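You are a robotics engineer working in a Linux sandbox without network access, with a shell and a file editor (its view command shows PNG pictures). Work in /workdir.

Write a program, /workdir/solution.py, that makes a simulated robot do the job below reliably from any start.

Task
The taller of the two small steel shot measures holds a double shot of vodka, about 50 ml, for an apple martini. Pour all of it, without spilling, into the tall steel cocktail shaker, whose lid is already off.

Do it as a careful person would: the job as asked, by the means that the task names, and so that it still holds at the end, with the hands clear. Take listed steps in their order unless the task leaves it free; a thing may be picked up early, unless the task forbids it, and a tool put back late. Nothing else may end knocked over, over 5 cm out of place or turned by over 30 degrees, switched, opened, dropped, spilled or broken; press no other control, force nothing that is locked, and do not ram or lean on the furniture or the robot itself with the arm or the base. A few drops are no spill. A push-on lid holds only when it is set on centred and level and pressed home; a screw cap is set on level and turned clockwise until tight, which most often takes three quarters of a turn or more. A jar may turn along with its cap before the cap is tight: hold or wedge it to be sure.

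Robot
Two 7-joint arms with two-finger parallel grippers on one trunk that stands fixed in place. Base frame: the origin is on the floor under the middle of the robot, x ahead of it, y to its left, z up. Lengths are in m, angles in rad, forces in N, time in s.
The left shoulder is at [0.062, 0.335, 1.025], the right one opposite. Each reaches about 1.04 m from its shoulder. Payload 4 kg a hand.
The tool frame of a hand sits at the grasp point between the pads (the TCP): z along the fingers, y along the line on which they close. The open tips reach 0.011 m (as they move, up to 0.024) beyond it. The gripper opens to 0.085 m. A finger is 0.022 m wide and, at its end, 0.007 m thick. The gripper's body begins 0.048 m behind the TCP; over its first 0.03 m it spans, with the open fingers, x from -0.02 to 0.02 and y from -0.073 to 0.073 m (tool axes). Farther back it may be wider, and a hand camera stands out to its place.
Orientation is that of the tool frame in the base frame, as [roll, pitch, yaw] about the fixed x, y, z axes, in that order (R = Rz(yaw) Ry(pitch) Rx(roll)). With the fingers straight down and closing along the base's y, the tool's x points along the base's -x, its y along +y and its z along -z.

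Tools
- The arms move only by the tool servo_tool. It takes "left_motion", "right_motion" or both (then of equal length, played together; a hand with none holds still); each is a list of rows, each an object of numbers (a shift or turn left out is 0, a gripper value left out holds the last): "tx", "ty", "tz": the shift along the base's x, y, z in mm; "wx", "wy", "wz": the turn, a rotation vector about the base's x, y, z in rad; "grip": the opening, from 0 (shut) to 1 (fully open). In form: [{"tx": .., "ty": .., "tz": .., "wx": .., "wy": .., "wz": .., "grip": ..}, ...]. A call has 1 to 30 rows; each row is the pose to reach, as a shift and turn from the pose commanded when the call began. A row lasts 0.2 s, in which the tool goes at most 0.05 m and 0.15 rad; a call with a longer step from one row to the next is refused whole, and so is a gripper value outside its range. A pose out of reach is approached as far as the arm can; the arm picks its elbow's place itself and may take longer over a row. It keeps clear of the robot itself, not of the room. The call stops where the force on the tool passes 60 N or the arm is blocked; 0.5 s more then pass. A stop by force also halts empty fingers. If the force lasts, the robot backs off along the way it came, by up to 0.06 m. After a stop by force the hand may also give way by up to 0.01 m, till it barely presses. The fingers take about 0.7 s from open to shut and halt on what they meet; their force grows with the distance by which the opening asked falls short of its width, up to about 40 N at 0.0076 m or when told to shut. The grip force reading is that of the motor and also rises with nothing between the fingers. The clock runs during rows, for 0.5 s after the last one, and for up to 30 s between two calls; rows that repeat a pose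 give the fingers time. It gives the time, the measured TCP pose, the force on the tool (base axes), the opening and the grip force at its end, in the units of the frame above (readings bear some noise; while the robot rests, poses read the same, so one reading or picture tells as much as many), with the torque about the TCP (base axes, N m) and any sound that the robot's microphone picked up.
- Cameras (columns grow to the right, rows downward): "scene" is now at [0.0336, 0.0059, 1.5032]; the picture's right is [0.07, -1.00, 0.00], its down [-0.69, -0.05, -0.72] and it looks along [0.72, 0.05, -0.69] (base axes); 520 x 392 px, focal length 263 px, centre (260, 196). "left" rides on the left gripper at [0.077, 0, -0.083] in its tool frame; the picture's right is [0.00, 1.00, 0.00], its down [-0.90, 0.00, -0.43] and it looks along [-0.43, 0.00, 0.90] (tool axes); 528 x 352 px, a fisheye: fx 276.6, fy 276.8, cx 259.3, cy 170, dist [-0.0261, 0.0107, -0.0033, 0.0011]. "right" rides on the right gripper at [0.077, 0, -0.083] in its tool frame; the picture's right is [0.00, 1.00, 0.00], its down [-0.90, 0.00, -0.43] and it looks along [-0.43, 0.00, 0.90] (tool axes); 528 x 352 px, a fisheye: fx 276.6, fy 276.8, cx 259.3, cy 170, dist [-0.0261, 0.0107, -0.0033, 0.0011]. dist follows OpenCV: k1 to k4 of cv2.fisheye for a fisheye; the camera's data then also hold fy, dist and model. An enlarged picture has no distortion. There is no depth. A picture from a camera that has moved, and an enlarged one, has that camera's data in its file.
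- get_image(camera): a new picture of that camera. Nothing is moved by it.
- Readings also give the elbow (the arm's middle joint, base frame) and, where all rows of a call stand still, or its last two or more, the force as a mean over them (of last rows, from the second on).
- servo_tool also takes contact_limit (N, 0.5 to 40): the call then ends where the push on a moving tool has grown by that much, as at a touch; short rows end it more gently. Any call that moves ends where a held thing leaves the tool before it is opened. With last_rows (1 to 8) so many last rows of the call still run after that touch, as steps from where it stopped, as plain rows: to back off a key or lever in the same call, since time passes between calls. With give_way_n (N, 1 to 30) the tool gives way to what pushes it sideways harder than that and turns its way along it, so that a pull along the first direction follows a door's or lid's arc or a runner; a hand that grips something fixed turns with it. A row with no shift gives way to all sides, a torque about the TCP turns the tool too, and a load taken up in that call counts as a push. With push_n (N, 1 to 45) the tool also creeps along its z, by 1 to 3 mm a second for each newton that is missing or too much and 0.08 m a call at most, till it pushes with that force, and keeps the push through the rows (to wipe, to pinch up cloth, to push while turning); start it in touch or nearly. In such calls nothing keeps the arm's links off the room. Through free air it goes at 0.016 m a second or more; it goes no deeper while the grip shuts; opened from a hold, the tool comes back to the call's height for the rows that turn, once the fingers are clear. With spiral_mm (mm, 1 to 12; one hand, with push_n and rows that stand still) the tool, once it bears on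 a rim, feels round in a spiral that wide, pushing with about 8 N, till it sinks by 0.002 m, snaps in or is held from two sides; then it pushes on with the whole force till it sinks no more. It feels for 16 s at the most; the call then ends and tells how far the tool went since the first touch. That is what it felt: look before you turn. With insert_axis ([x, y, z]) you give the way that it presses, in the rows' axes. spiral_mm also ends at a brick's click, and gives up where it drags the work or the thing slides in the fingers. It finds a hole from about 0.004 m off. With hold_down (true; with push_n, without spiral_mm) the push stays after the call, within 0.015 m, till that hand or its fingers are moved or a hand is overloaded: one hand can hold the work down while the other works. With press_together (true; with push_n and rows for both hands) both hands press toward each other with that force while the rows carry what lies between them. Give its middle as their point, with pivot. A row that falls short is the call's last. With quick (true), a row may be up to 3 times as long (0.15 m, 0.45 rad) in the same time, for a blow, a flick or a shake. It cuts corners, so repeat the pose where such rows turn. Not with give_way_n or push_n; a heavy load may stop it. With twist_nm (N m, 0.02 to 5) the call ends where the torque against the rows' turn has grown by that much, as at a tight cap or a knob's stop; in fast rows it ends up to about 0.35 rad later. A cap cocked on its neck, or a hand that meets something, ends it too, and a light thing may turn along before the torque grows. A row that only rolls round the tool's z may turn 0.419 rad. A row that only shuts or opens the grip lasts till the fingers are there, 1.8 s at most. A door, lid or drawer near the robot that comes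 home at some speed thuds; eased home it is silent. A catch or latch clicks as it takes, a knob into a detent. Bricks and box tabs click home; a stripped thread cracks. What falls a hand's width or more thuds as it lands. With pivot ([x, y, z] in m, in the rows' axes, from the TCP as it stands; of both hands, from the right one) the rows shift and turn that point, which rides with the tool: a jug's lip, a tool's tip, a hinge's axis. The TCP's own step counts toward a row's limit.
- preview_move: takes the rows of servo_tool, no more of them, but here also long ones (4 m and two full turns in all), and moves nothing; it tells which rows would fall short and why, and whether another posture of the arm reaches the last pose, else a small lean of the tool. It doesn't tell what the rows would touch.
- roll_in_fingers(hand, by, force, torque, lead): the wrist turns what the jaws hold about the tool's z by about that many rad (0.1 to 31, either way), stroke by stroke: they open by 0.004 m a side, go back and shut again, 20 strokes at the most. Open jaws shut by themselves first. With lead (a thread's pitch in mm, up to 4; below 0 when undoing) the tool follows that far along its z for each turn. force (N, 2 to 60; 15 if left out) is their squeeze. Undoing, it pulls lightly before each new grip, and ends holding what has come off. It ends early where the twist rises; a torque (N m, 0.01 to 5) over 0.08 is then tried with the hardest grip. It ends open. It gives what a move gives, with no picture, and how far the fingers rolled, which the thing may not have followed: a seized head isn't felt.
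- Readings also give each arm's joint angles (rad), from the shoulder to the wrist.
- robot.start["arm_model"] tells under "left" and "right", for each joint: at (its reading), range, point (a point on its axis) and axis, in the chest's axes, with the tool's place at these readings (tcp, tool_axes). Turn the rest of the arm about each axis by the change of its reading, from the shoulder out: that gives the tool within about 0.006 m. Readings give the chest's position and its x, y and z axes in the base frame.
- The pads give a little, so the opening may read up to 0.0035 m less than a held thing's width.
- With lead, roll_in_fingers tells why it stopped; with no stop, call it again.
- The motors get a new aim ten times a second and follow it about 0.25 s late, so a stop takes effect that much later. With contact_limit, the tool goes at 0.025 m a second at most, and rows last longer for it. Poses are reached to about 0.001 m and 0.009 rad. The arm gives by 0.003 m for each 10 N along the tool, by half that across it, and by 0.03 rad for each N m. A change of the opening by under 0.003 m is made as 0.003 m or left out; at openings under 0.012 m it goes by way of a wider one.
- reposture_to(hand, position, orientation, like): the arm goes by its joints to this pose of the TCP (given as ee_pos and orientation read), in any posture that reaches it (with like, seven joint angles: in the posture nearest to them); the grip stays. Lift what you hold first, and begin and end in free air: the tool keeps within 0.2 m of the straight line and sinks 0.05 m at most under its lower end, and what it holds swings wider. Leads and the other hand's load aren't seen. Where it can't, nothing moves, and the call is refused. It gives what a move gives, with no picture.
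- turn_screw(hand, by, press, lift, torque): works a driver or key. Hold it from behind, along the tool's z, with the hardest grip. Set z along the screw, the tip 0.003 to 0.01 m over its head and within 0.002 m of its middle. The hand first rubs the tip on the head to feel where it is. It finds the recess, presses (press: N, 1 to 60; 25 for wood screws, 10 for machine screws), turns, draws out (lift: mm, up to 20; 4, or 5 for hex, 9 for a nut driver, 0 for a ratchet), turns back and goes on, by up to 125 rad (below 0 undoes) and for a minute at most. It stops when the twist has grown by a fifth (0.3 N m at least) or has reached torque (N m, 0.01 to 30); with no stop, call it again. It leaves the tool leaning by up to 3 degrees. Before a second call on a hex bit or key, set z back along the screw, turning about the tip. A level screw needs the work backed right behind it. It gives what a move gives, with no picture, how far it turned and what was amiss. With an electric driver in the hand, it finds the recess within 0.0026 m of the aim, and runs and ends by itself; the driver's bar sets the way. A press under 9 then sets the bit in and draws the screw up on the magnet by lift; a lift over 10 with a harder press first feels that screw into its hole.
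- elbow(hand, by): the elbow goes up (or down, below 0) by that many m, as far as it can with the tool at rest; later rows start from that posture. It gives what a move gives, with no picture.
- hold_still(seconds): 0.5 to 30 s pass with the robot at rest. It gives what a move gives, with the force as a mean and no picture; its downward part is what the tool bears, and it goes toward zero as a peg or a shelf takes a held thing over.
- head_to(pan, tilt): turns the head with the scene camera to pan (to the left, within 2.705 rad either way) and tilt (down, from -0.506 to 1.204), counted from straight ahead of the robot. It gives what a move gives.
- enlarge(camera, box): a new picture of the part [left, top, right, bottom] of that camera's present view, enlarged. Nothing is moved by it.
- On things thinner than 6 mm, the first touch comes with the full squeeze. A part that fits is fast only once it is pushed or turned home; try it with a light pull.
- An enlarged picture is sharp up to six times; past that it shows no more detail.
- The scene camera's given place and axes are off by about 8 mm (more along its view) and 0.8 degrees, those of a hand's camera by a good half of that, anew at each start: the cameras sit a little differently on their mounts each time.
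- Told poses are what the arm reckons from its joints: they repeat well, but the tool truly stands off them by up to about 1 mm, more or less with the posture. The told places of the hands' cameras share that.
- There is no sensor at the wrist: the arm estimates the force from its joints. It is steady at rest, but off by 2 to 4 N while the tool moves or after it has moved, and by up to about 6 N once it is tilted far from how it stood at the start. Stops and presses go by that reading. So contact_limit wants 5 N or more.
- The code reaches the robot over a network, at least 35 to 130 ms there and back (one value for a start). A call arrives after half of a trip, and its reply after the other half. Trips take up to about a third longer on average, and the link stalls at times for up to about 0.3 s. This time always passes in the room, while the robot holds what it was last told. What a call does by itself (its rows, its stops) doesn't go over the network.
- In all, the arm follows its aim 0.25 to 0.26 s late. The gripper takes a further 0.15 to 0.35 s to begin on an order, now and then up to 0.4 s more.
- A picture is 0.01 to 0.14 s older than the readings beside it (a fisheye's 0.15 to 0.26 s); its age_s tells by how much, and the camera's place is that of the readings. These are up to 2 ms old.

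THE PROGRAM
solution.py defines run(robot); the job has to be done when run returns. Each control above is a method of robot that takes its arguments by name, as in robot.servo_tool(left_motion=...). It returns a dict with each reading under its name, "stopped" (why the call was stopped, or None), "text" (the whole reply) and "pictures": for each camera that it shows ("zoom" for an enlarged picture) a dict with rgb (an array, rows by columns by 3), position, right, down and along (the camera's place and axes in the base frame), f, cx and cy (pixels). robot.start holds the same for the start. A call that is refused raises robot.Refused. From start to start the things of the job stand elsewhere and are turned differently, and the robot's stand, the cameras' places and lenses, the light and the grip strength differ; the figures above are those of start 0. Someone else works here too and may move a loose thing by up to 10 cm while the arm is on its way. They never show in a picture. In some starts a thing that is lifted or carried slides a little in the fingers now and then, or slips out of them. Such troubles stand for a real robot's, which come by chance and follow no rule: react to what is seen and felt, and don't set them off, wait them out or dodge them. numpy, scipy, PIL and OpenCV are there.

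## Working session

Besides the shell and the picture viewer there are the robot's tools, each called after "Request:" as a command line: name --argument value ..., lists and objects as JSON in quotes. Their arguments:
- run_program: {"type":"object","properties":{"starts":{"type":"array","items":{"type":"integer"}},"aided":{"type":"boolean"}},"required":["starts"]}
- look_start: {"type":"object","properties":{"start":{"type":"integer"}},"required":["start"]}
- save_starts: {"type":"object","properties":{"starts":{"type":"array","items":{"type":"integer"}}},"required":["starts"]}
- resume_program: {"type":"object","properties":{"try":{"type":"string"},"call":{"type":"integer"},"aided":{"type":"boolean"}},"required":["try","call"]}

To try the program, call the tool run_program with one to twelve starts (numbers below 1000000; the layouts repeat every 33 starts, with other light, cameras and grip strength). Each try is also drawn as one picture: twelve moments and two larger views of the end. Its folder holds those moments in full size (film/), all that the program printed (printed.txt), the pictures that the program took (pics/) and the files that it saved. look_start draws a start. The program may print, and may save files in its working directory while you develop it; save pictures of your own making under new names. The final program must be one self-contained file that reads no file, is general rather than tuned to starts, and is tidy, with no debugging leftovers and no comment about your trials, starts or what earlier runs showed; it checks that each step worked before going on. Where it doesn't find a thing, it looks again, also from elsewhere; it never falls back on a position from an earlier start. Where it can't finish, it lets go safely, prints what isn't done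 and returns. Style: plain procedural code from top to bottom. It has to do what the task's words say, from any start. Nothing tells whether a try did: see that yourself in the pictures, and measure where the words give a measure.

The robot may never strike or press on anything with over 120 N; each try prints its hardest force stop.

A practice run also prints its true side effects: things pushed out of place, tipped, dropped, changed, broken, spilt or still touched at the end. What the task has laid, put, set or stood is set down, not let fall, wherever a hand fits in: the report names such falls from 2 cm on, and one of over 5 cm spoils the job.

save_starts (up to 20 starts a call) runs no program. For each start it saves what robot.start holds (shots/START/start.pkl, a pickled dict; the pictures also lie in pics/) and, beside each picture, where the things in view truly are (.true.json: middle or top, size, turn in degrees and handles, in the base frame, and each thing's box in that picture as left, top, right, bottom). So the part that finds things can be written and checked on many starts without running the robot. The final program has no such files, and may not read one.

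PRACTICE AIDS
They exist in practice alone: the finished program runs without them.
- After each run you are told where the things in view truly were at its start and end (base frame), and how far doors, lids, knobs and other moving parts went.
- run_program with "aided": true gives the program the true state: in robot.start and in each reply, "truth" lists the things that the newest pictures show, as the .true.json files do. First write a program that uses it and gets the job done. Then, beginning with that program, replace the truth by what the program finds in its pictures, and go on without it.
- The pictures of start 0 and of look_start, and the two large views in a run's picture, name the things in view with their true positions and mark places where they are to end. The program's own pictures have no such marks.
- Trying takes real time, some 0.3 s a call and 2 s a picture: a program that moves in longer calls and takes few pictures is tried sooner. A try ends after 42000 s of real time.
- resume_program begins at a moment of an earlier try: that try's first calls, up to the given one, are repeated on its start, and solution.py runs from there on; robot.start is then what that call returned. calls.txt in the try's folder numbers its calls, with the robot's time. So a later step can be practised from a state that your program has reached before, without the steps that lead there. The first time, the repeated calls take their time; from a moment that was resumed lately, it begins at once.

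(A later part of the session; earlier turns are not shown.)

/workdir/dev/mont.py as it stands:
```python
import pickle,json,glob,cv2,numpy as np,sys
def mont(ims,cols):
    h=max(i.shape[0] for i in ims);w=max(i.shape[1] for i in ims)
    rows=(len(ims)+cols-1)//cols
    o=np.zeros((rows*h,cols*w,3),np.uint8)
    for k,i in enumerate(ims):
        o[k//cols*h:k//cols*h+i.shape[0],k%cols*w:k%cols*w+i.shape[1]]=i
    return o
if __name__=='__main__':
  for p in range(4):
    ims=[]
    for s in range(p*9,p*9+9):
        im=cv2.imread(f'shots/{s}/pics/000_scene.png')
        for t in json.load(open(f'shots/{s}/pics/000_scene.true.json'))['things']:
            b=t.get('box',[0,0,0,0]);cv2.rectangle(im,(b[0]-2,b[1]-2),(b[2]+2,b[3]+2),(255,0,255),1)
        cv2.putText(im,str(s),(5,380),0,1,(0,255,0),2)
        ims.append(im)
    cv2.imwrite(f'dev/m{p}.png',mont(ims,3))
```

View /workdir/dev/m0.png

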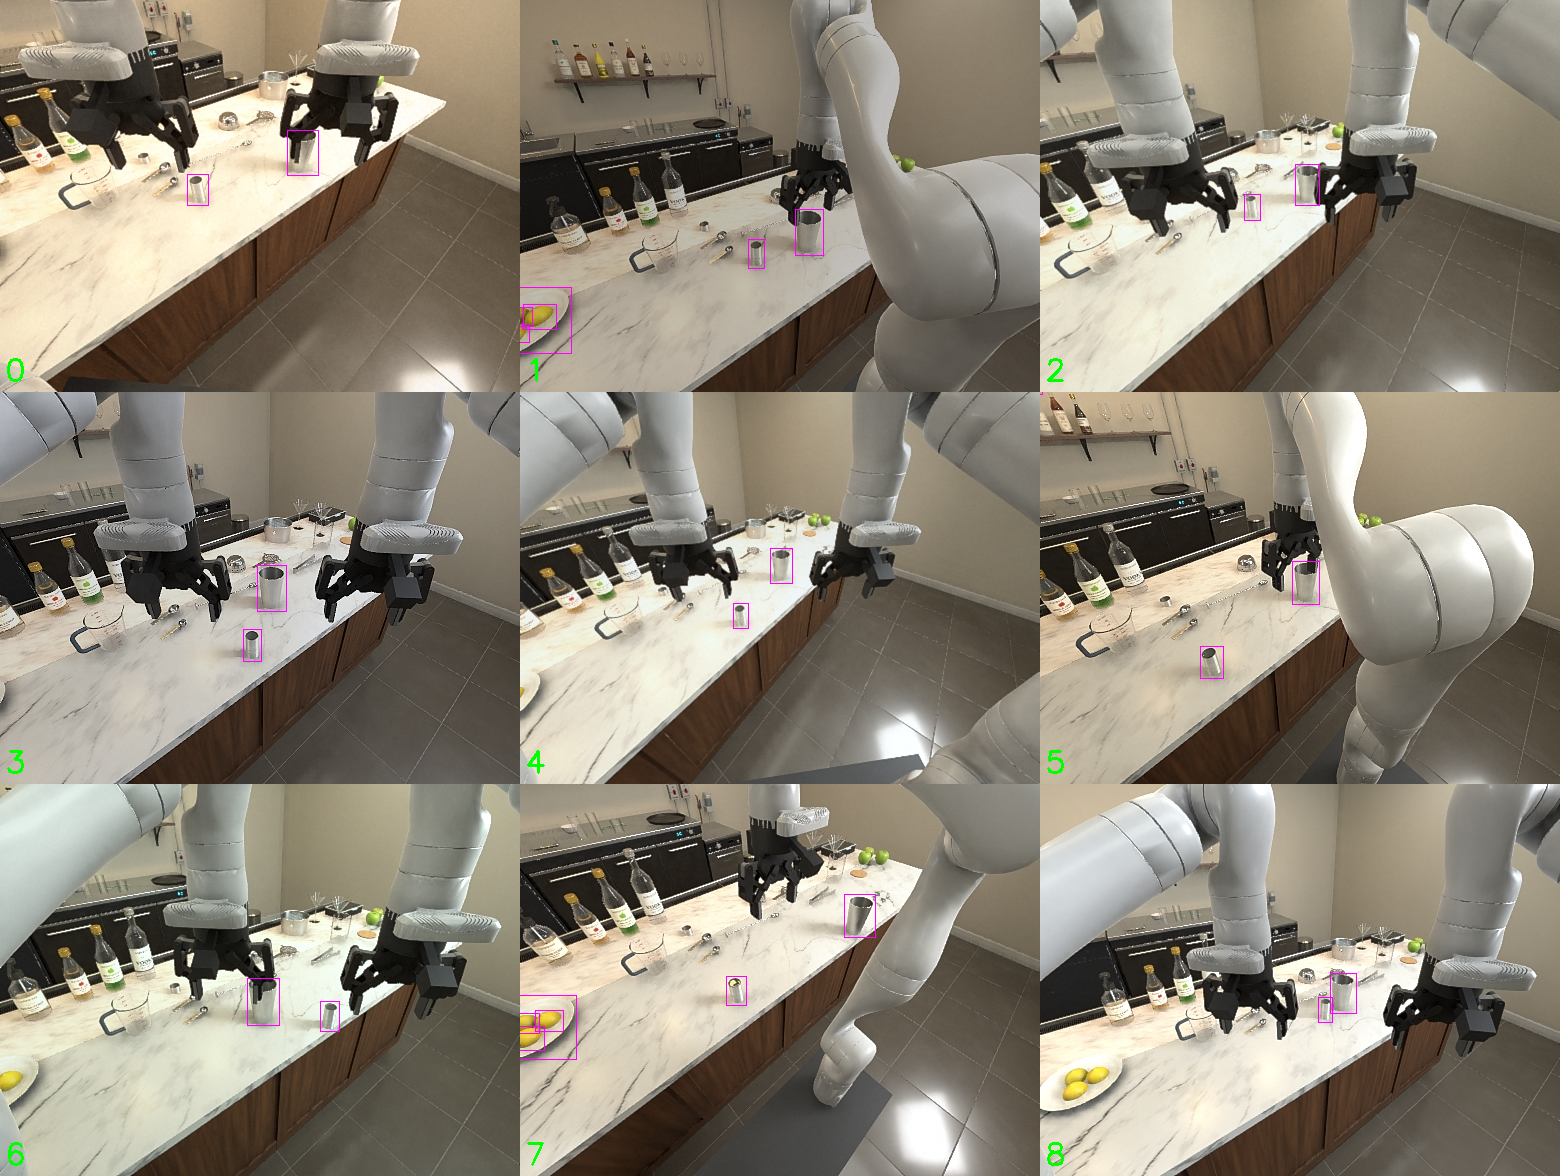

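View /workdir/dev/m1.png

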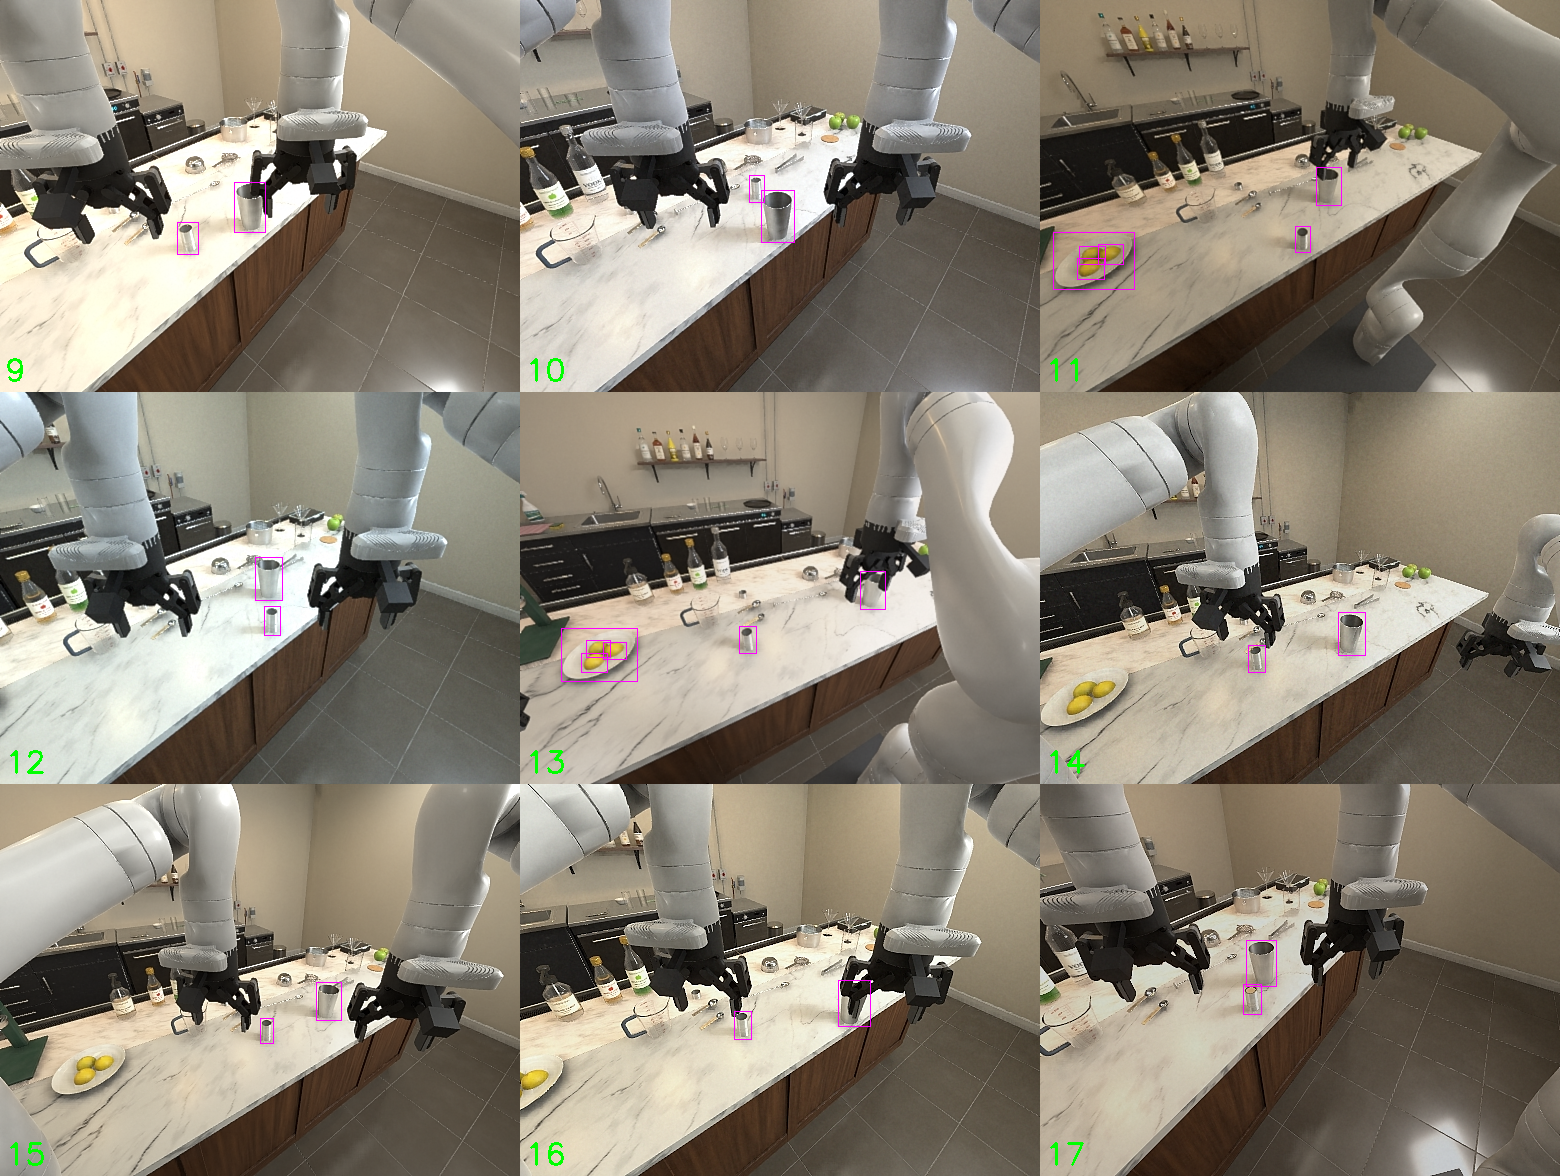

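View /workdir/dev/m2.png

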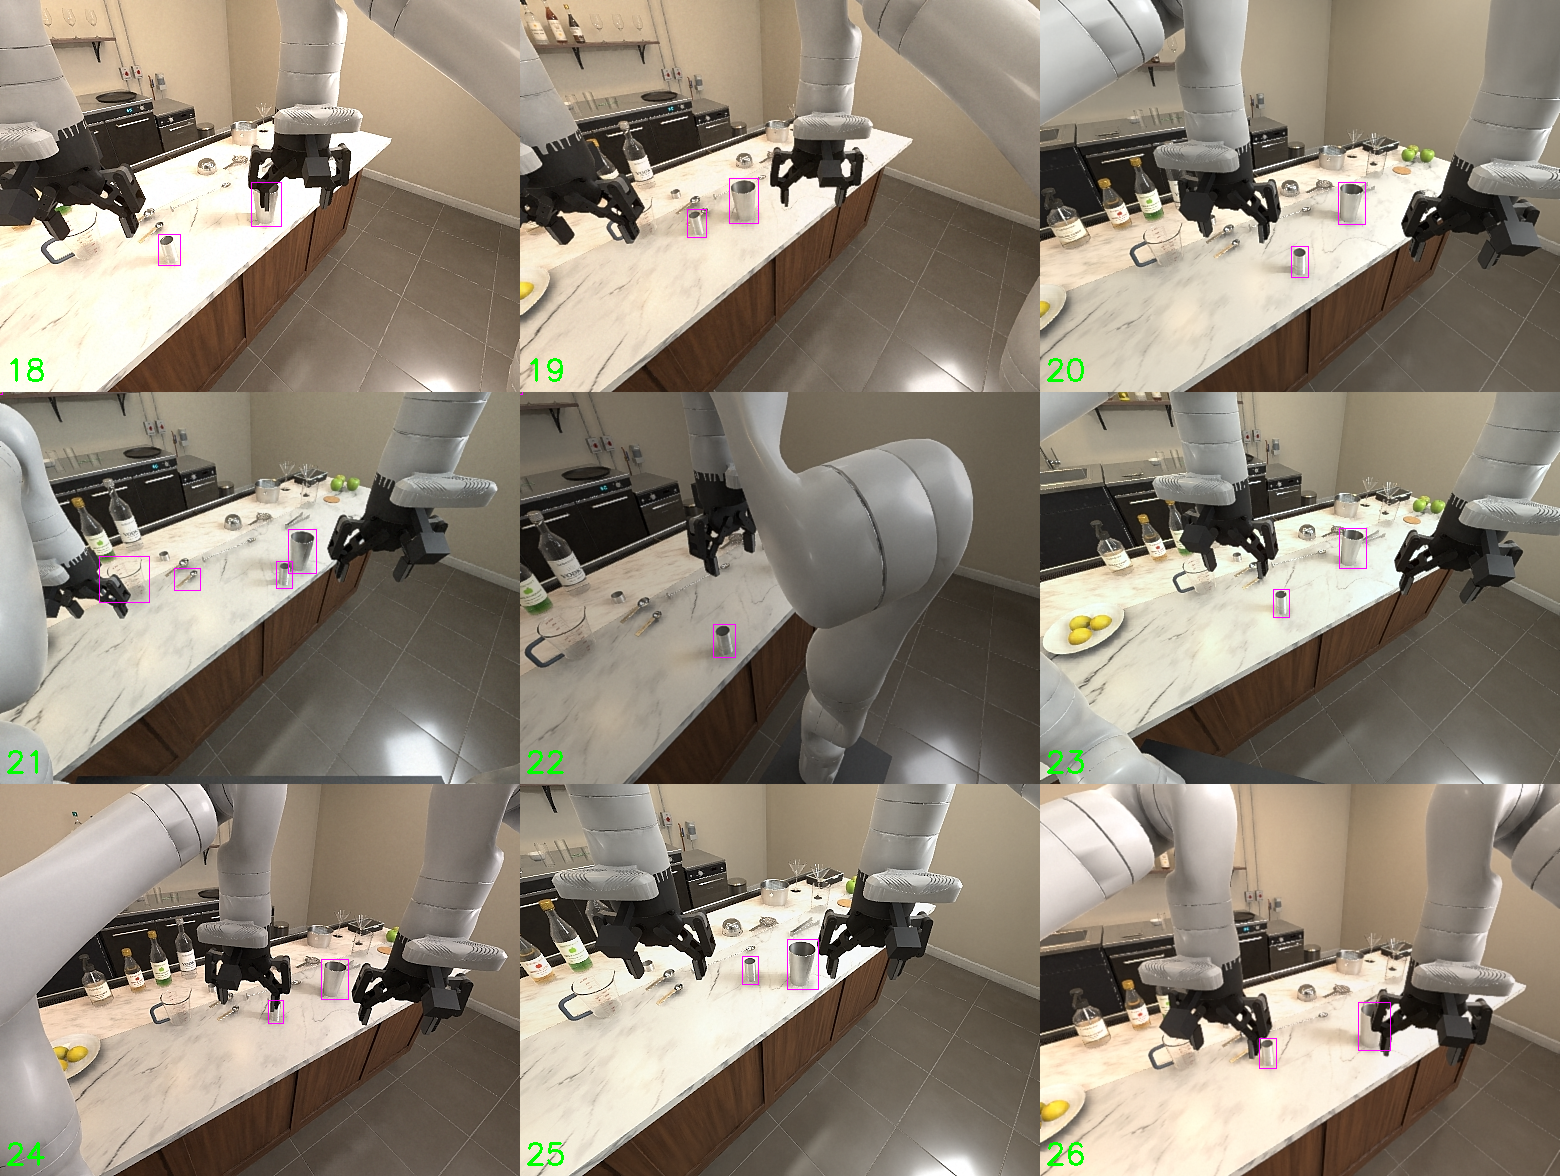

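View /workdir/dev/m3.png

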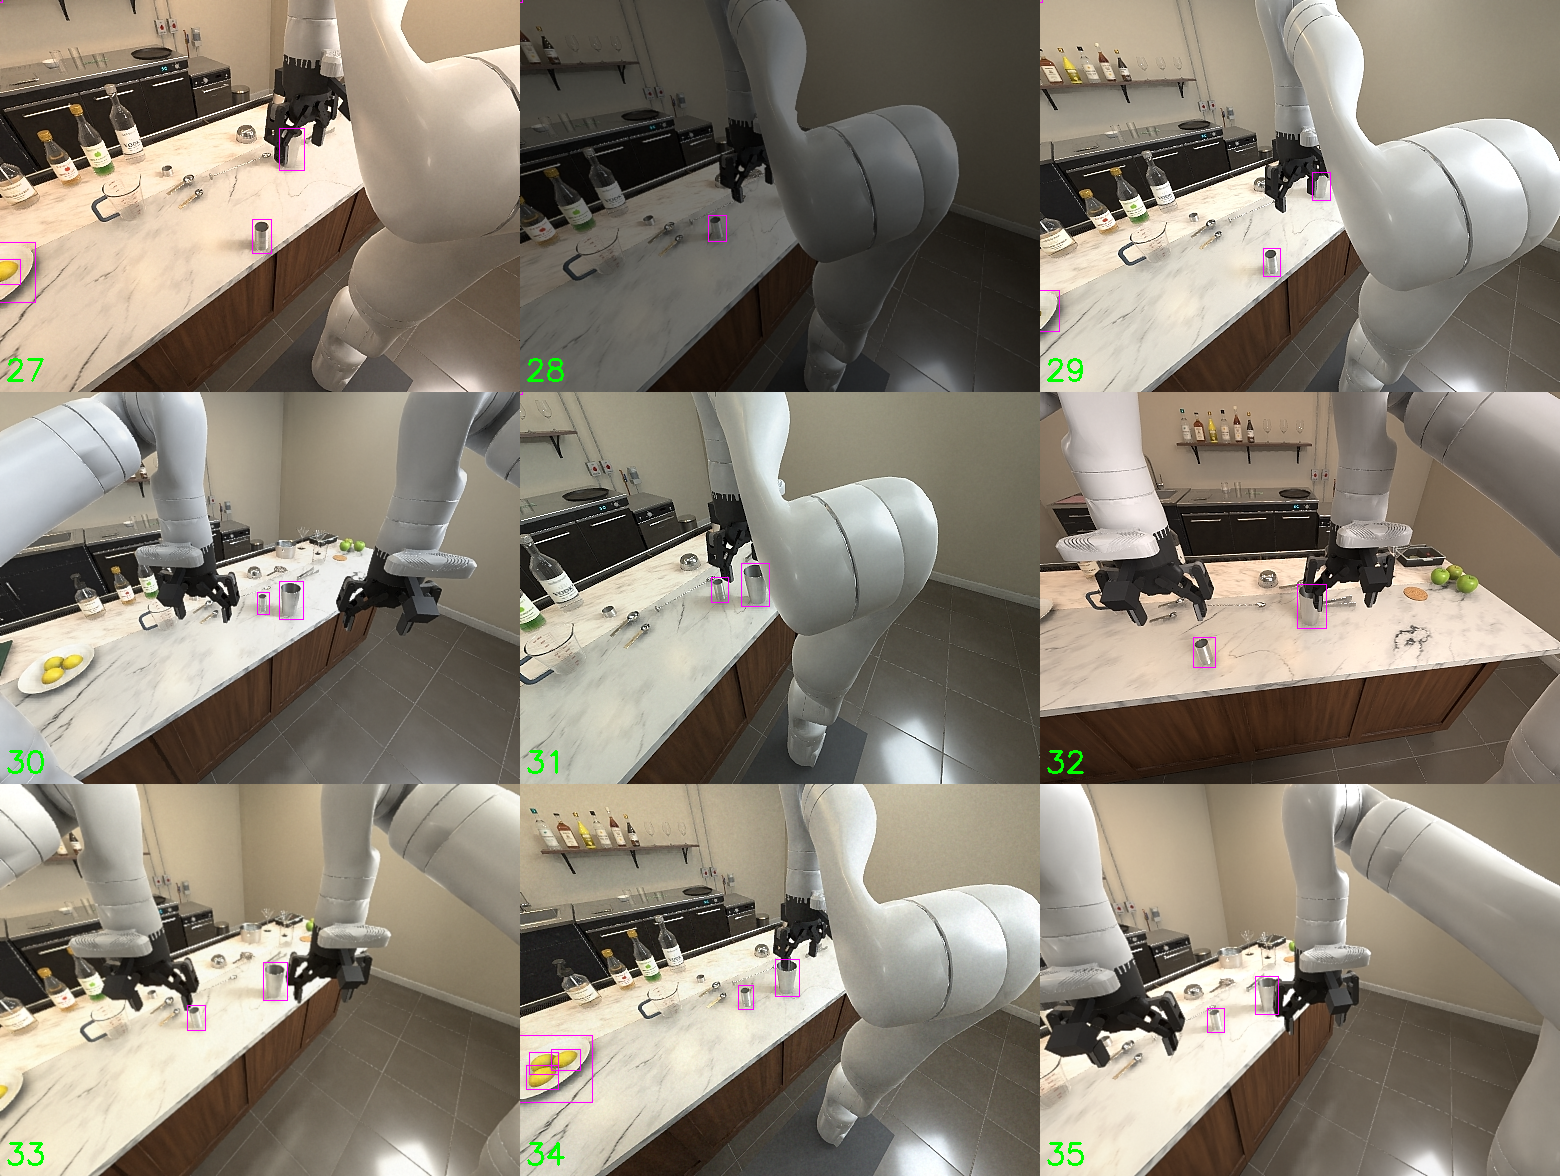

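```bash
cd /workdir && cat > solution.py <<'E'
import numpy as np, pickle, time
def run(robot):
    s=robot.start
    print(s.get('truth'))
    print([m for m in dir(robot) if not m.startswith('_')])
    r=robot.enlarge(camera='scene',box=[150,140,250,215]); print(r['text']); print({k:(v if k!='rgb' else v.shape) for k,v in r['pictures']['zoom'].items()}); print(r.keys())
    r=robot.enlarge(camera='scene',box=[100,80,360,276]); print({k:(v if k!='rgb' else v.shape) for k,v in r['pictures']['zoom'].items()})
    r=robot.enlarge(camera='left',box=[240,210,330,300]); print({k:(v if k!='rgb' else v.shape) for k,v in r['pictures']['zoom'].items()})
    r=robot.enlarge(camera='right',box=[200,260,310,350]); print({k:(v if k!='rgb' else v.shape) for k,v in r['pictures']['zoom'].items()})
    r=robot.preview_move(left_motion=[dict(tx=100),dict(tx=400,wy=-1.0),dict(tx=900,wy=-1.0)]); print(r)
    r=robot.servo_tool(left_motion=[dict(ty=40*i) for i in range(1,8)],right_motion=[dict(ty=-40*i) for i in range(1,8)]); print(r['text'],r.keys(),r['pictures'].keys(), r.get('truth'))
    r=robot.head_to(pan=0.1,tilt=0.6); print(r['text'],r['pictures'].keys())
    r=robot.get_image(camera='scene'); print(r['text'],r.keys())
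    r=robot.hold_still(seconds=0.5); print(r['text'],r.keys())
E
```

```text
(no output)
```

Request:
run_program --starts '[0]' --aided true

```text
start 0: the program ran to its end; ended at 8 s after 9 calls; force stops 0; side effects: none; picture: runs/003_start0/film.png
truly, at the start (base frame, m): double shot measure middle [0.608, 0.225, 0.958], turned -130.0 degrees; cocktail shaker middle [0.79, -0.087, 0.988], turned -127.0 degrees
truly, at the end (base frame, m): double shot measure middle [0.608, 0.225, 0.958], turned -130.0 degrees; cocktail shaker middle [0.79, -0.087, 0.988], turned -127.0 degrees; measuring jug middle [0.564, 0.525, 0.974], turned -33.0 degrees; lemon half middle [0.346, 0.736, 0.932], turned -45.0 degrees
': [0.92, 0.996]}, {'name': 'cocktail shaker', 'centre': [0.79, -0.087, 0.988], 'size': [0.086, 0.086, 0.135], 'yaw': -127.0, 'tilt': 0, 'foot_top_z': [0.92, 1.055]}, {'name': 'measuring jug', 'centre': [0.564, 0.525, 0.974], 'size': [0.149, 0.099, 0.108], 'yaw': -33.0, 'tilt': 0, 'foot_top_z': [0.92, 1.028]}, {'name': 'lemon half', 'centre': [0.346, 0.736, 0.932], 'size': [0.056, 0.056, 0.011], 'yaw': -45.0, 'tilt': 0, 'foot_top_z': [0.926, 0.937]}]
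time: 7.2
left_ee_pos: [0.331, 0.4367, 1.2634]
left_orientation: [-3.138, 0.009, -3.14]
left_force: [-0.2, 1.1, 1.5]
left_torque: [-0.15, -0.17, 0.0]
left_opening: 0.0852
left_grasp_force: 0.0
left_joint angles: [1.447, -0.34, 1.216, 1.176, 0.358, 2.049, 3.063]
left_elbow: [0.053, 0.4648, 1.4229]
right_ee_pos: [0.3682, -0.3582, 1.265]
right_orientation: [3.14, 0.003, -3.14]
right_force: [-0.2, 2.5, 1.1]
right_torque: [-0.43, 0.01, -0.15]
right_opening: 0.0852
right_grasp_force: 0.1
right_joint angles: [-1.035, 0.166, -1.196, 1.068, 0.168, 2.004, 3.058]
right_elbow: [0.0841, -0.3889, 1.441]
chest position: [0.0001, 0.0001, 1.0247]
chest axes: [[1.0, 0.0, 0.0], [0.0, 1.0, 0.0], [0.0, 0.0, 1.0]]
head pan, tilt: [0.098, 0.6] dict_keys([])
taken dict_keys(['stopped', 'text', 'taken', 'truth', 'pictures'])
time: 8.4
left_ee_pos: [0.3309, 0.4367, 1.2634]
left_orientation: [-3.138, 0.009, -3.14]
left_force: [-0.1, 1.0, 1.3]
left_mean force: [0.06, 0.96, 1.46]
left_torque: [-0.14, -0.16, 0.0]
left_opening: 0.0852
left_grasp_force: 0.0
left_joint angles: [1.447, -0.34, 1.216, 1.176, 0.358, 2.049, 3.063]
left_elbow: [0.053, 0.4648, 1.4229]
right_ee_pos: [0.3682, -0.3582, 1.265]
right_orientation: [3.14, 0.003, -3.14]
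right_force: [-0.1, 2.5, 1.1]
right_mean force: [-0.13, 2.49, 1.17]
right_torque: [-0.44, 0.02, -0.15]
right_opening: 0.0852
right_grasp_force: 0.0
right_joint angles: [-1.035, 0.166, -1.196, 1.068, 0.168, 2.004, 3.058]
right_elbow: [0.0841, -0.3889, 1.441]
chest position: [0.0001, 0.0001, 1.0247]
chest axes: [[1.0, 0.0, 0.0], [0.0, 1.0, 0.0], [0.0, 0.0, 1.0]]
head pan, tilt: [0.098, 0.6] dict_keys(['stopped', 'text', 'time', 'left_ee_pos', 'left_orientation', 'left_force', 'left_mean force', 'left_torque', 'left_opening', 'left_grasp_force', 'left_joint angles', 'left_elbow', 'right_ee_pos', 'right_orientation', 'right_force', 'right_mean force', 'right_torque', 'right_opening', 'right_grasp_force', 'right_joint angles', 'right_elbow', 'chest position', 'chest axes', 'head pan, tilt', 'truth', 'pictures'])
```

```bash
cd /workdir && ls runs/003_start0 runs/003_start0/pics; cat runs/003_start0/calls.txt; head -c 6500 runs/003_start0/printed.txt
```

```text
runs/003_start0:
calls.txt
film
film.png
pics
printed.txt
solution.py

runs/003_start0/pics:
000_left.json
000_left.png
000_right.json
000_right.png
000_scene.json
000_scene.png
001_zoom.json
001_zoom.png
002_zoom.json
002_zoom.png
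003_zoom.json
003_zoom.png
004_zoom.json
004_zoom.png
009_scene.json
009_scene.png
1 0.1 s enlarge
2 0.1 s enlarge
3 0.2 s enlarge
4 0.3 s enlarge
5 0.4 s preview_move
6 6.0 s servo_tool
7 7.2 s head_to
8 7.3 s get_image
9 8.4 s hold_still
[{'name': 'double shot measure', 'centre': [0.608, 0.225, 0.958], 'size': [0.037, 0.037, 0.076], 'yaw': -130.0, 'tilt': 0, 'foot_top_z': [0.92, 0.996]}, {'name': 'cocktail shaker', 'centre': [0.79, -0.087, 0.988], 'size': [0.086, 0.086, 0.135], 'yaw': -127.0, 'tilt': 0, 'foot_top_z': [0.92, 1.055]}]
['Refused', 'start']
5.20 times; it has an f, cx and cy of its own
{'position': array([0.0336, 0.0059, 1.5032]), 'right': array([ 0.0658, -0.9978,  0.    ]), 'down': array([-0.6912, -0.0456, -0.7212]), 'along': array([ 0.7196,  0.0474, -0.6927]), 'f': 1367.5, 'cx': 572.0, 'cy': 292.2, 'age_s': 0.075, 'rgb': (392, 520, 3)}
dict_keys(['stopped', 'text', '5.20 times; it has an f, cx and cy of its own', 'truth', 'pictures'])
{'position': array([0.0336, 0.0059, 1.5032]), 'right': array([ 0.0658, -0.9978,  0.    ]), 'down': array([-0.6912, -0.0456, -0.7212]), 'along': array([ 0.7196,  0.0474, -0.6927]), 'f': 526.0, 'cx': 320.0, 'cy': 232.0, 'age_s': 0.088, 'rgb': (392, 520, 3)}
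{'position': array([0.2546, 0.1769, 1.3496]), 'right': array([-0.0033,  1.    , -0.001 ]), 'down': array([0.9015, 0.0034, 0.4329]), 'along': array([ 4.329e-01,  6.000e-04, -9.015e-01]), 'f': 1394.5, 'cx': 117.9, 'cy': -203.8, 'age_s': 0.22, 'rgb': (528, 528, 3)}
{'position': array([ 0.2907, -0.079 ,  1.3476]), 'right': array([-0.001,  1.   ,  0.002]), 'down': array([0.9014, 0.    , 0.4329]), 'along': array([ 0.4329,  0.0022, -0.9014]), 'f': 1099.7, 'cx': 285.1, 'cy': -354.8, 'age_s': 0.201, 'rgb': (528, 528, 3)}
{'stopped': None, 'text': 'left hand would fall short: row 3 (row 3: joint 4 at its end (1 is at the shoulder); short by 0.314 m and 0.0 rad; no clear posture reaches the last pose from here)', 'left hand would fall short': 'row 3 (row 3: joint 4 at its end (1 is at the shoulder); short by 0.314 m and 0.0 rad; no clear posture reaches the last pose from here)', 'truth': [{'name': 'double shot measure', 'centre': [0.608, 0.225, 0.958], 'size': [0.037, 0.037, 0.076], 'yaw': -130.0, 'tilt': 0, 'foot_top_z': [0.92, 0.996]}, {'name': 'cocktail shaker', 'centre': [0.79, -0.087, 0.988], 'size': [0.086, 0.086, 0.135], 'yaw': -127.0, 'tilt': 0, 'foot_top_z': [0.92, 1.055]}], 'pictures': {}}
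time: 6.0
left_ee_pos: [0.3309, 0.4369, 1.2634]
left_orientation: [-3.137, 0.009, -3.14]
left_force: [0.2, 0.9, 1.4]
left_torque: [-0.13, -0.13, -0.02]
left_opening: 0.0852
left_grasp_force: 0.1
left_joint angles: [1.447, -0.34, 1.216, 1.176, 0.358, 2.049, 3.063]
left_elbow: [0.053, 0.4648, 1.4229]
left hand out of reach, approached as far as the arm can: row 7 (row 7: joint 6, 7 at its end (1 is at the shoulder); short by 0.021 m and 0.0 rad)
right_ee_pos: [0.3682, -0.3583, 1.2651]
right_orientation: [3.138, 0.003, -3.14]
right_force: [-0.1, 2.7, 1.2]
right_torque: [-0.46, 0.02, -0.15]
right_opening: 0.0852
right_grasp_force: 0.1
right_joint angles: [-1.038, 0.166, -1.197, 1.068, 0.168, 2.004, 3.058]
right_elbow: [0.084, -0.3899, 1.441]
left joints allow a turn about the tool's z of: [0.0, -6.283]
right joints allow a turn about the tool's z of: [6.283, -0.175]
chest position: [0.0001, 0.0001, 1.0247]
chest axes: [[1.0, 0.0, 0.0], [0.0, 1.0, 0.0], [0.0, 0.0, 1.0]]
head pan, tilt: [0.066, 0.764] dict_keys(['stopped', 'text', 'time', 'left_ee_pos', 'left_orientation', 'left_force', 'left_torque', 'left_opening', 'left_grasp_force', 'left_joint angles', 'left_elbow', 'left hand out of reach, approached as far as the arm can', 'right_ee_pos', 'right_orientation', 'right_force', 'right_torque', 'right_opening', 'right_grasp_force', 'right_joint angles', 'right_elbow', "left joints allow a turn about the tool's z of", "right joints allow a turn about the tool's z of", 'chest position', 'chest axes', 'head pan, tilt', 'truth', 'pictures']) dict_keys([]) [{'name': 'double shot measure', 'centre': [0.608, 0.225, 0.958], 'size': [0.037, 0.037, 0.076], 'yaw': -130.0, 'tilt': 0, 'foot_top_z': [0.92, 0.996]}, {'name': 'cocktail shaker', 'centre': [0.79, -0.087, 0.988], 'size': [0.086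, 0.086, 0.135], 'yaw': -127.0, 'tilt': 0, 'foot_top_z': [0.92, 1.055]}, {'name': 'measuring jug', 'centre': [0.564, 0.525, 0.974], 'size': [0.149, 0.099, 0.108], 'yaw': -33.0, 'tilt': 0, 'foot_top_z': [0.92, 1.028]}, {'name': 'lemon half', 'centre': [0.346, 0.736, 0.932], 'size': [0.056, 0.056, 0.011], 'yaw': -45.0, 'tilt': 0, 'foot_top_z': [0.926, 0.937]}]
time: 7.2
left_ee_pos: [0.331, 0.4367, 1.2634]
left_orientation: [-3.138, 0.009, -3.14]
left_force: [-0.2, 1.1, 1.5]
left_torque: [-0.15, -0.17, 0.0]
left_opening: 0.0852
left_grasp_force: 0.0
left_joint angles: [1.447, -0.34, 1.216, 1.176, 0.358, 2.049, 3.063]
left_elbow: [0.053, 0.4648, 1.4229]
right_ee_pos: [0.3682, -0.3582, 1.265]
right_orientation: [3.14, 0.003, -3.14]
right_force: [-0.2, 2.5, 1.1]
right_torque: [-0.43, 0.01, -0.15]
right_opening: 0.0852
right_grasp_force: 0.1
right_joint angles: [-1.035, 0.166, -1.196, 1.068, 0.168, 2.004, 3.058]
right_elbow: [0.0841, -0.3889, 1.441]
chest position: [0.0001, 0.0001, 1.0247]
chest axes: [[1.0, 0.0, 0.0], [0.0, 1.0, 0.0], [0.0, 0.0, 1.0]]
head pan, tilt: [0.098, 0.6] dict_keys([])
taken dict_keys(['stopped', 'text', 'taken', 'truth', 'pictures'])
time: 8.4
left_ee_pos: [0.3309, 0.4367, 1.2634]
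left_orientation: [-3.138, 0.009, -3.14]
left_force: [-0.1, 1.0, 1.3]
left_mean force: [0.06, 0.96, 1.46]
left_torque: [-0.14, -0.16, 0.0]
left_opening: 0.0852
left_grasp_force: 0.0
left_joint angles: [1.447, -0.34, 1.216, 1.176, 0.358, 2.049, 3.063]
left_elbow: [0.053, 0.4648, 1.4229]
right_ee_pos: [0.3682, -0.3582, 1.265]
right_orientation: [3.14, 0.003, -3.14]
right_force: [-0.1, 2.5, 1.1]
right_mean force: [-0.13, 2.49, 1.17]
right_torque: [-0.44, 0.02, -0.15]
right_opening: 0.0852
right_grasp_force: 0.0
right_joint angles: [-1.035, 0.166, -1.196, 1.068, 0.168, 2.004, 3.058]
right_elbow: [0.0841, -0.3889, 1.441]
chest position: [0.0001, 0.0001, 1.0247]
chest axes: [[1.0, 0.0, 0.0], [0.0, 1.0, 0.0], [0.0, 0.0, 1.0]]
head pan, tilt: [0.098, 0.6] dict_keys(['stopped', 'text', 'time', 'left_ee_pos', 'left_orientation', 'left_force', 'left_mean force', 'left_torque', 'left_opening', 'left_grasp_force', 'left_joint angles', 'left_elbow', 'right_ee_pos', 'right_orientation', 'right_force', 'right_mean force', 'right_torque', 'right_opening', 'right_grasp_force', 'right_joint angles', 'right_elbow', 'chest position', 'chest axes', 'head pan, tilt', 'truth', 'pictures'])
```

```bash
cd /workdir && cat > dev/m.py <<'E'
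import sys,cv2
sys.path.insert(0,'/workdir/dev')
from mont import mont
cols=int(sys.argv[1])
cv2.imwrite('/workdir/dev/v.png',mont([cv2.imread(f) for f in sys.argv[2:]],cols))
E
python3 dev/m.py 3 runs/003_start0/pics/00[1-4]_zoom.png runs/003_start0/pics/009_scene.png
```

```text
(no output)
```

View /workdir/dev/v.png

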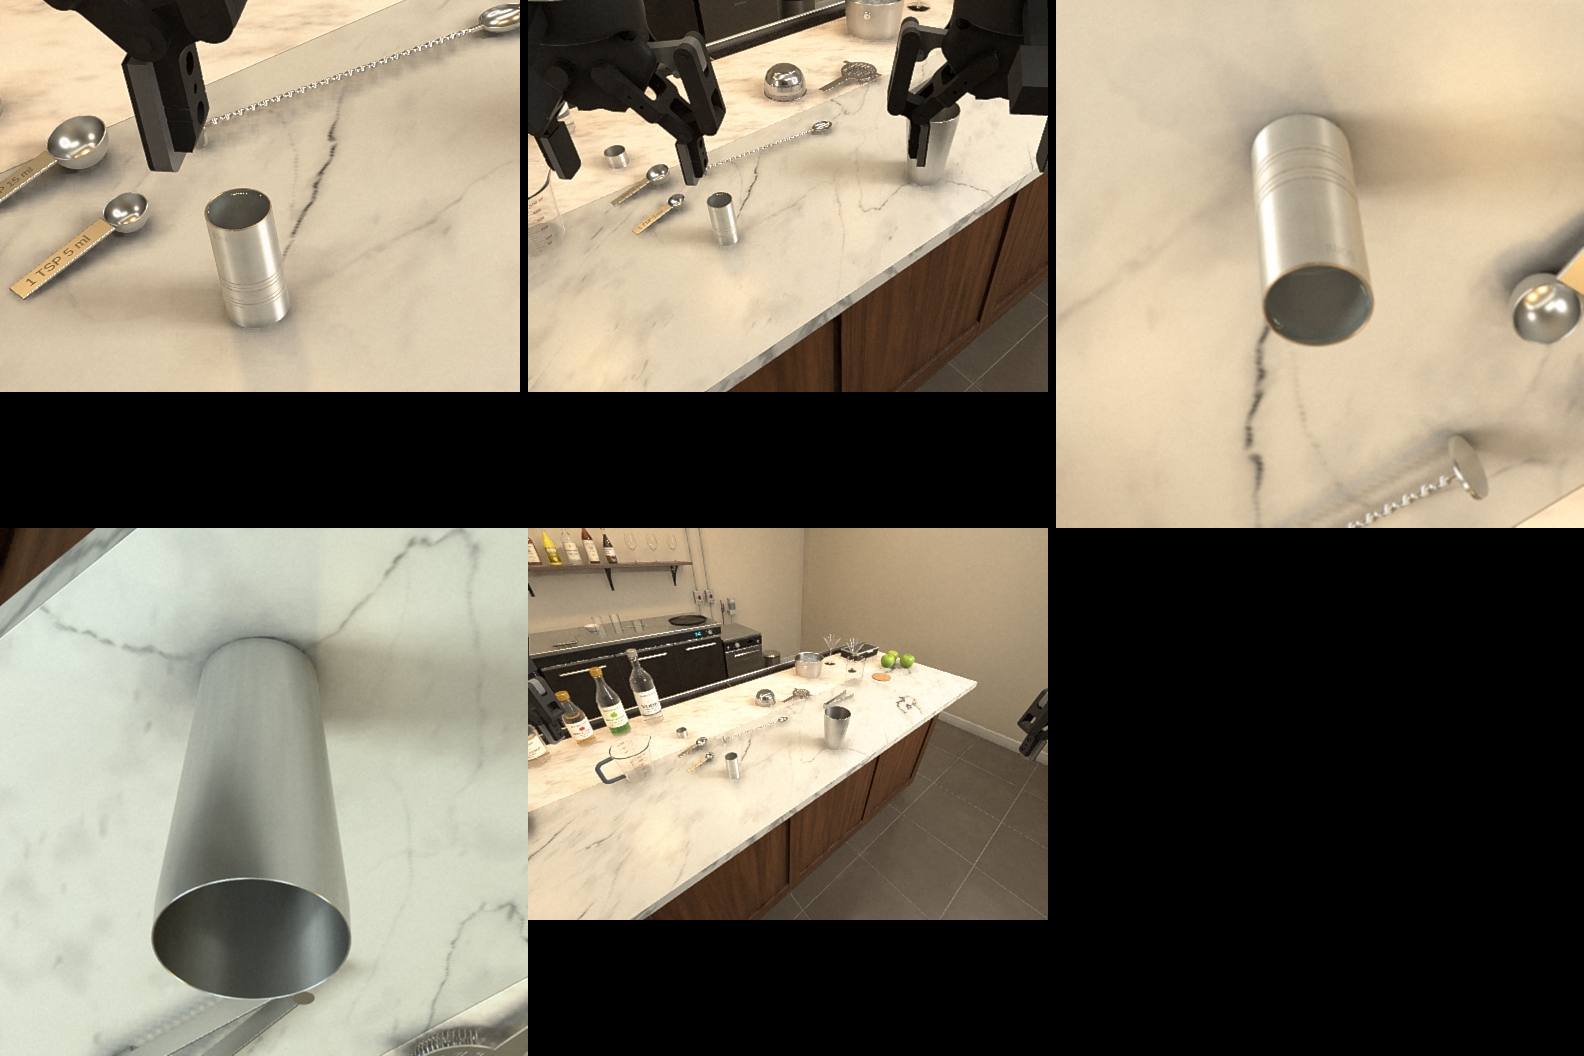

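View /workdir/runs/003_start0/film.png

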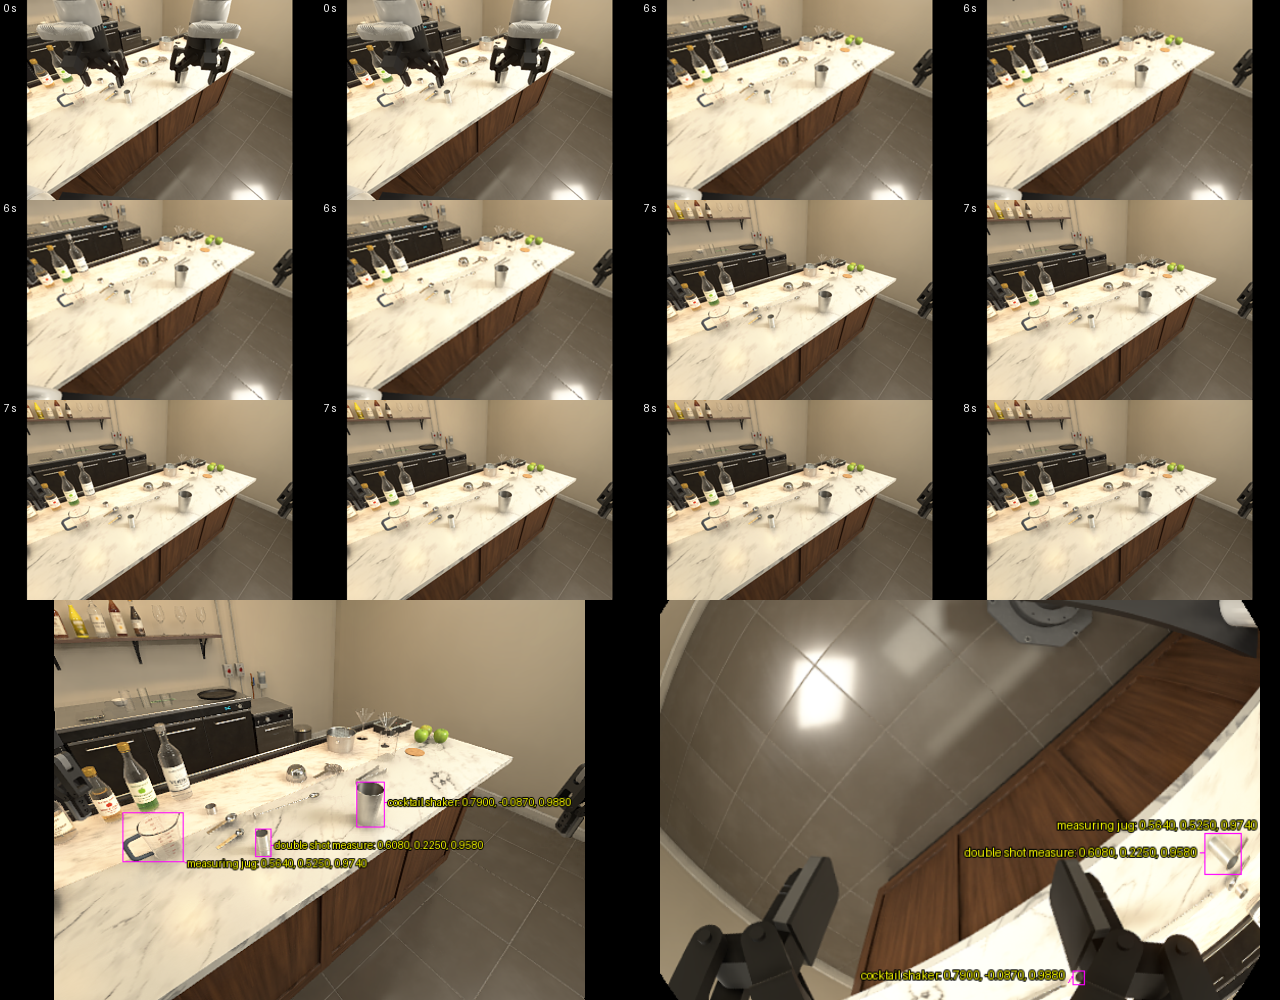

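```bash
cd /workdir && cat > dev/kin.py <<'E'
import numpy as np
import cv2
from scipy.spatial.transform import Rotation

UP = np.array([0.0, 0.0, 1.0])
def turn(v):
    return Rotation.from_rotvec(v).as_matrix()

def forward(start, hand, q):
    model = start["arm_model"][hand]
    q = np.atleast_2d(q)
    rot = np.tile(np.transpose(start["chest axes"]), (len(q), 1, 1))
    shift = np.tile(start["chest position"], (len(q), 1))
    points, axes = [], []
    for k in range(7):
        points.append(rot @ model["point"][k] + shift)
        axes.append(rot @ model["axis"][k])
        rot = turn(axes[k] * (q[:, k:k + 1] - model["at"][k])) @ rot
        shift = points[k] - rot @ model["point"][k]
    return rot @ model["tcp"] + shift, rot @ np.transpose(model["tool_axes"]), np.stack(points, 1), np.stack(axes, 1)

def solve(start, hand, q, place, rot, rounds):
    low, high = np.transpose(start["arm_model"][hand]["range"])
    for _ in range(rounds):
        p, r, points, axes = forward(start, hand, q)
        miss = np.hstack([place - p, 0.3 * Rotation.from_matrix(rot @ r.transpose(0, 2, 1)).as_rotvec()])
        jac = np.concatenate([np.cross(axes, p[:, None] - points), 0.3 * axes], 2)
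        step = (jac @ np.linalg.solve(jac.transpose(0, 2, 1) @ jac + 1e-4 * np.eye(6), miss[..., None]))[..., 0]
        q = np.clip(q + step / np.maximum(1, np.abs(step).max(1, keepdims=True) / 0.3), low, high)
    return q, np.linalg.norm(miss, axis=1), points

def facing(heading, pitch):
    return turn(UP * heading) @ turn([0, pitch, 0]) @ np.array([[0, 0, 1.0], [0, -1, 0], [1, 0, 0]])

def pose_of(r, hand):
    return np.array(r[hand + "_ee_pos"]), Rotation.from_euler("xyz", r[hand + "_orientation"]).as_matrix()
def rows_for(base, poses):
    rows=[]
    for p,R in poses:
        v=np.r_[(p-base[0])*1000, Rotation.from_matrix(R@base[1].T).as_rotvec()]
        rows.append(dict(zip(("tx","ty","tz","wx","wy","wz"),map(float,v))))
    return rows
def line(a,b,speed=0.15,spin=0.5):
    w=Rotation.from_matrix(b[1]@a[1].T).as_rotvec()
    n=int(max(3,np.ceil(1.57*max(np.linalg.norm(b[0]-a[0])/speed,np.linalg.norm(w)/spin)/0.2)))
    s=(1-np.cos(np.pi*np.arange(1,n+1)/n))/2
    return [(a[0]+(b[0]-a[0])*t,turn(w*t)@a[1]) for t in s]
E
cat > dev/exp2.py <<'E'
def run(robot):
    s=robot.start; S={'r':s}
    T={t['name']:t for t in s['truth']}
    M=np.array(T['double shot measure']['centre']); K=np.array(T['cocktail shaker']['centre'])
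    def log(tag,hand):
        r=S['r']; print(tag,r['time'],r['stopped'],r[hand+'_ee_pos'],r[hand+'_orientation'],r[hand+'_joint angles'],r[hand+'_force'],r[hand+'_opening'],r[hand+'_grasp_force'],[ (k,v) for k,v in r.items() if 'reach' in k or 'sound' in k],[t for t in r['truth'] if 'double' in t['name']])
    def posture(hand,q):
        p,R,_,_=forward(s,hand,q)
        S['r']=robot.reposture_to(hand=hand,position=p[0].tolist(),orientation=Rotation.from_matrix(R[0]).as_euler('xyz').tolist(),like=list(map(float,q)))
        log('posture',hand)
    def play(hand,poses,**kw):
        for i in range(0,len(poses),30):
            S['r']=robot.servo_tool(**{hand+'_motion':rows_for(pose_of(S['r'],hand),poses[i:i+30])},**kw); log('move',hand)
    def go(hand,p,R,**kw): play(hand,line(pose_of(S['r'],hand),(p,R),**kw))
    def zoom(cam,pt,half):
        c=robot.get_image(camera=cam)['pictures'][cam]
        d=pt-c['position'];z=d@c['along']
        u=c['cx']+c['f']*(d@c['right'])/z;v=c['cy']+c['f']*(d@c['down'])/z;h=half*c['f']/z
        robot.enlarge(camera=cam,box=[int(u-h),int(v-h*.75),int(u+h),int(v+h*.75)])
    for hand in ('left','right'): posture(hand,[-1.6,0,0,1.3,0,1.7,0])
    robot.get_image(camera='scene')
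    hand='left'
    robot.get_image(camera=hand)
    th=np.radians(15); psi=-0.6
    R=facing(psi,th); h=np.array([np.cos(psi),np.sin(psi),0])
    G=np.r_[M[:2],0.957]
    H=G-0.12*h+UP*0.17
    q,e,_=solve(s,hand,np.array([[-0.3,0.0,0,2.2,0,-0.6,0]]),H,R,60); print(q,e)
    posture(hand,[q[0,0],0,0,1.3,0,1.7,0])
    posture(hand,q[0])
    robot.get_image(camera=hand)
    go(hand,G-0.06*h+UP*0.02,R)
    zoom(hand,M,0.07)
    go(hand,G,R,speed=0.06)
    robot.get_image(camera=hand)
    S['r']=robot.servo_tool(left_motion=[dict(grip=g) for g in (0.8,0.65,0.55,0.5,0.46,0.42,0.38,0.34,0.3,0,0)]); log('grip',hand)
    zoom(hand,M+UP*.038,0.035)
    zoom('scene',M,0.15)
    L=G+UP*0.16
    go(hand,L,R,speed=0.08)
    robot.get_image(camera=hand)
    psi=-0.8;R=facing(psi,th); h=np.array([np.cos(psi),np.sin(psi),0])
    side=1; d=np.cross(h*side,UP)
    lip=d*0.0185+UP*0.039
    def pour(a):
        Q=turn(h*side*a)
        return np.r_[K[:2],1.055+np.interp(a,[0,1.2,1.6,2.1],[0.095,0.07,0.06,0.06])]-0.008*d-Q@lip,Q@R
    go(hand,*pour(0),speed=0.08)
    robot.get_image(camera=hand)
    for a0,a1 in ((0,20),(20,40),(40,60),(60,75),(75,90),(90,120)):
        play(hand,[pour(np.radians(a)) for a in np.linspace(a0,a1,11)[1:]])
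        robot.get_image(camera=hand)
        zoom('scene',K+UP*.09,0.16)
    play(hand,[pour(np.radians(a)) for a in np.linspace(120,0,21)[1:]])
    robot.get_image(camera=hand)
    R=facing(-0.6,th);h=np.array([np.cos(-.6),np.sin(-.6),0])
    go(hand,L,R);go(hand,G+UP*.006,R)
    play(hand,[(G+UP*z,R) for z in np.linspace(.005,-.006,12)],contact_limit=5); print(S['r']['text'])
    S['r']=robot.servo_tool(left_motion=[dict(grip=g) for g in (0.4,0.5,0.6,0.8,1)]); log('grip',hand)
    go(hand,G-0.06*h+UP*0.02,R); go(hand,H,R)
    zoom(hand,M,0.07)
E
cat dev/kin.py dev/exp2.py > solution.py
```

```text
(no output)
```

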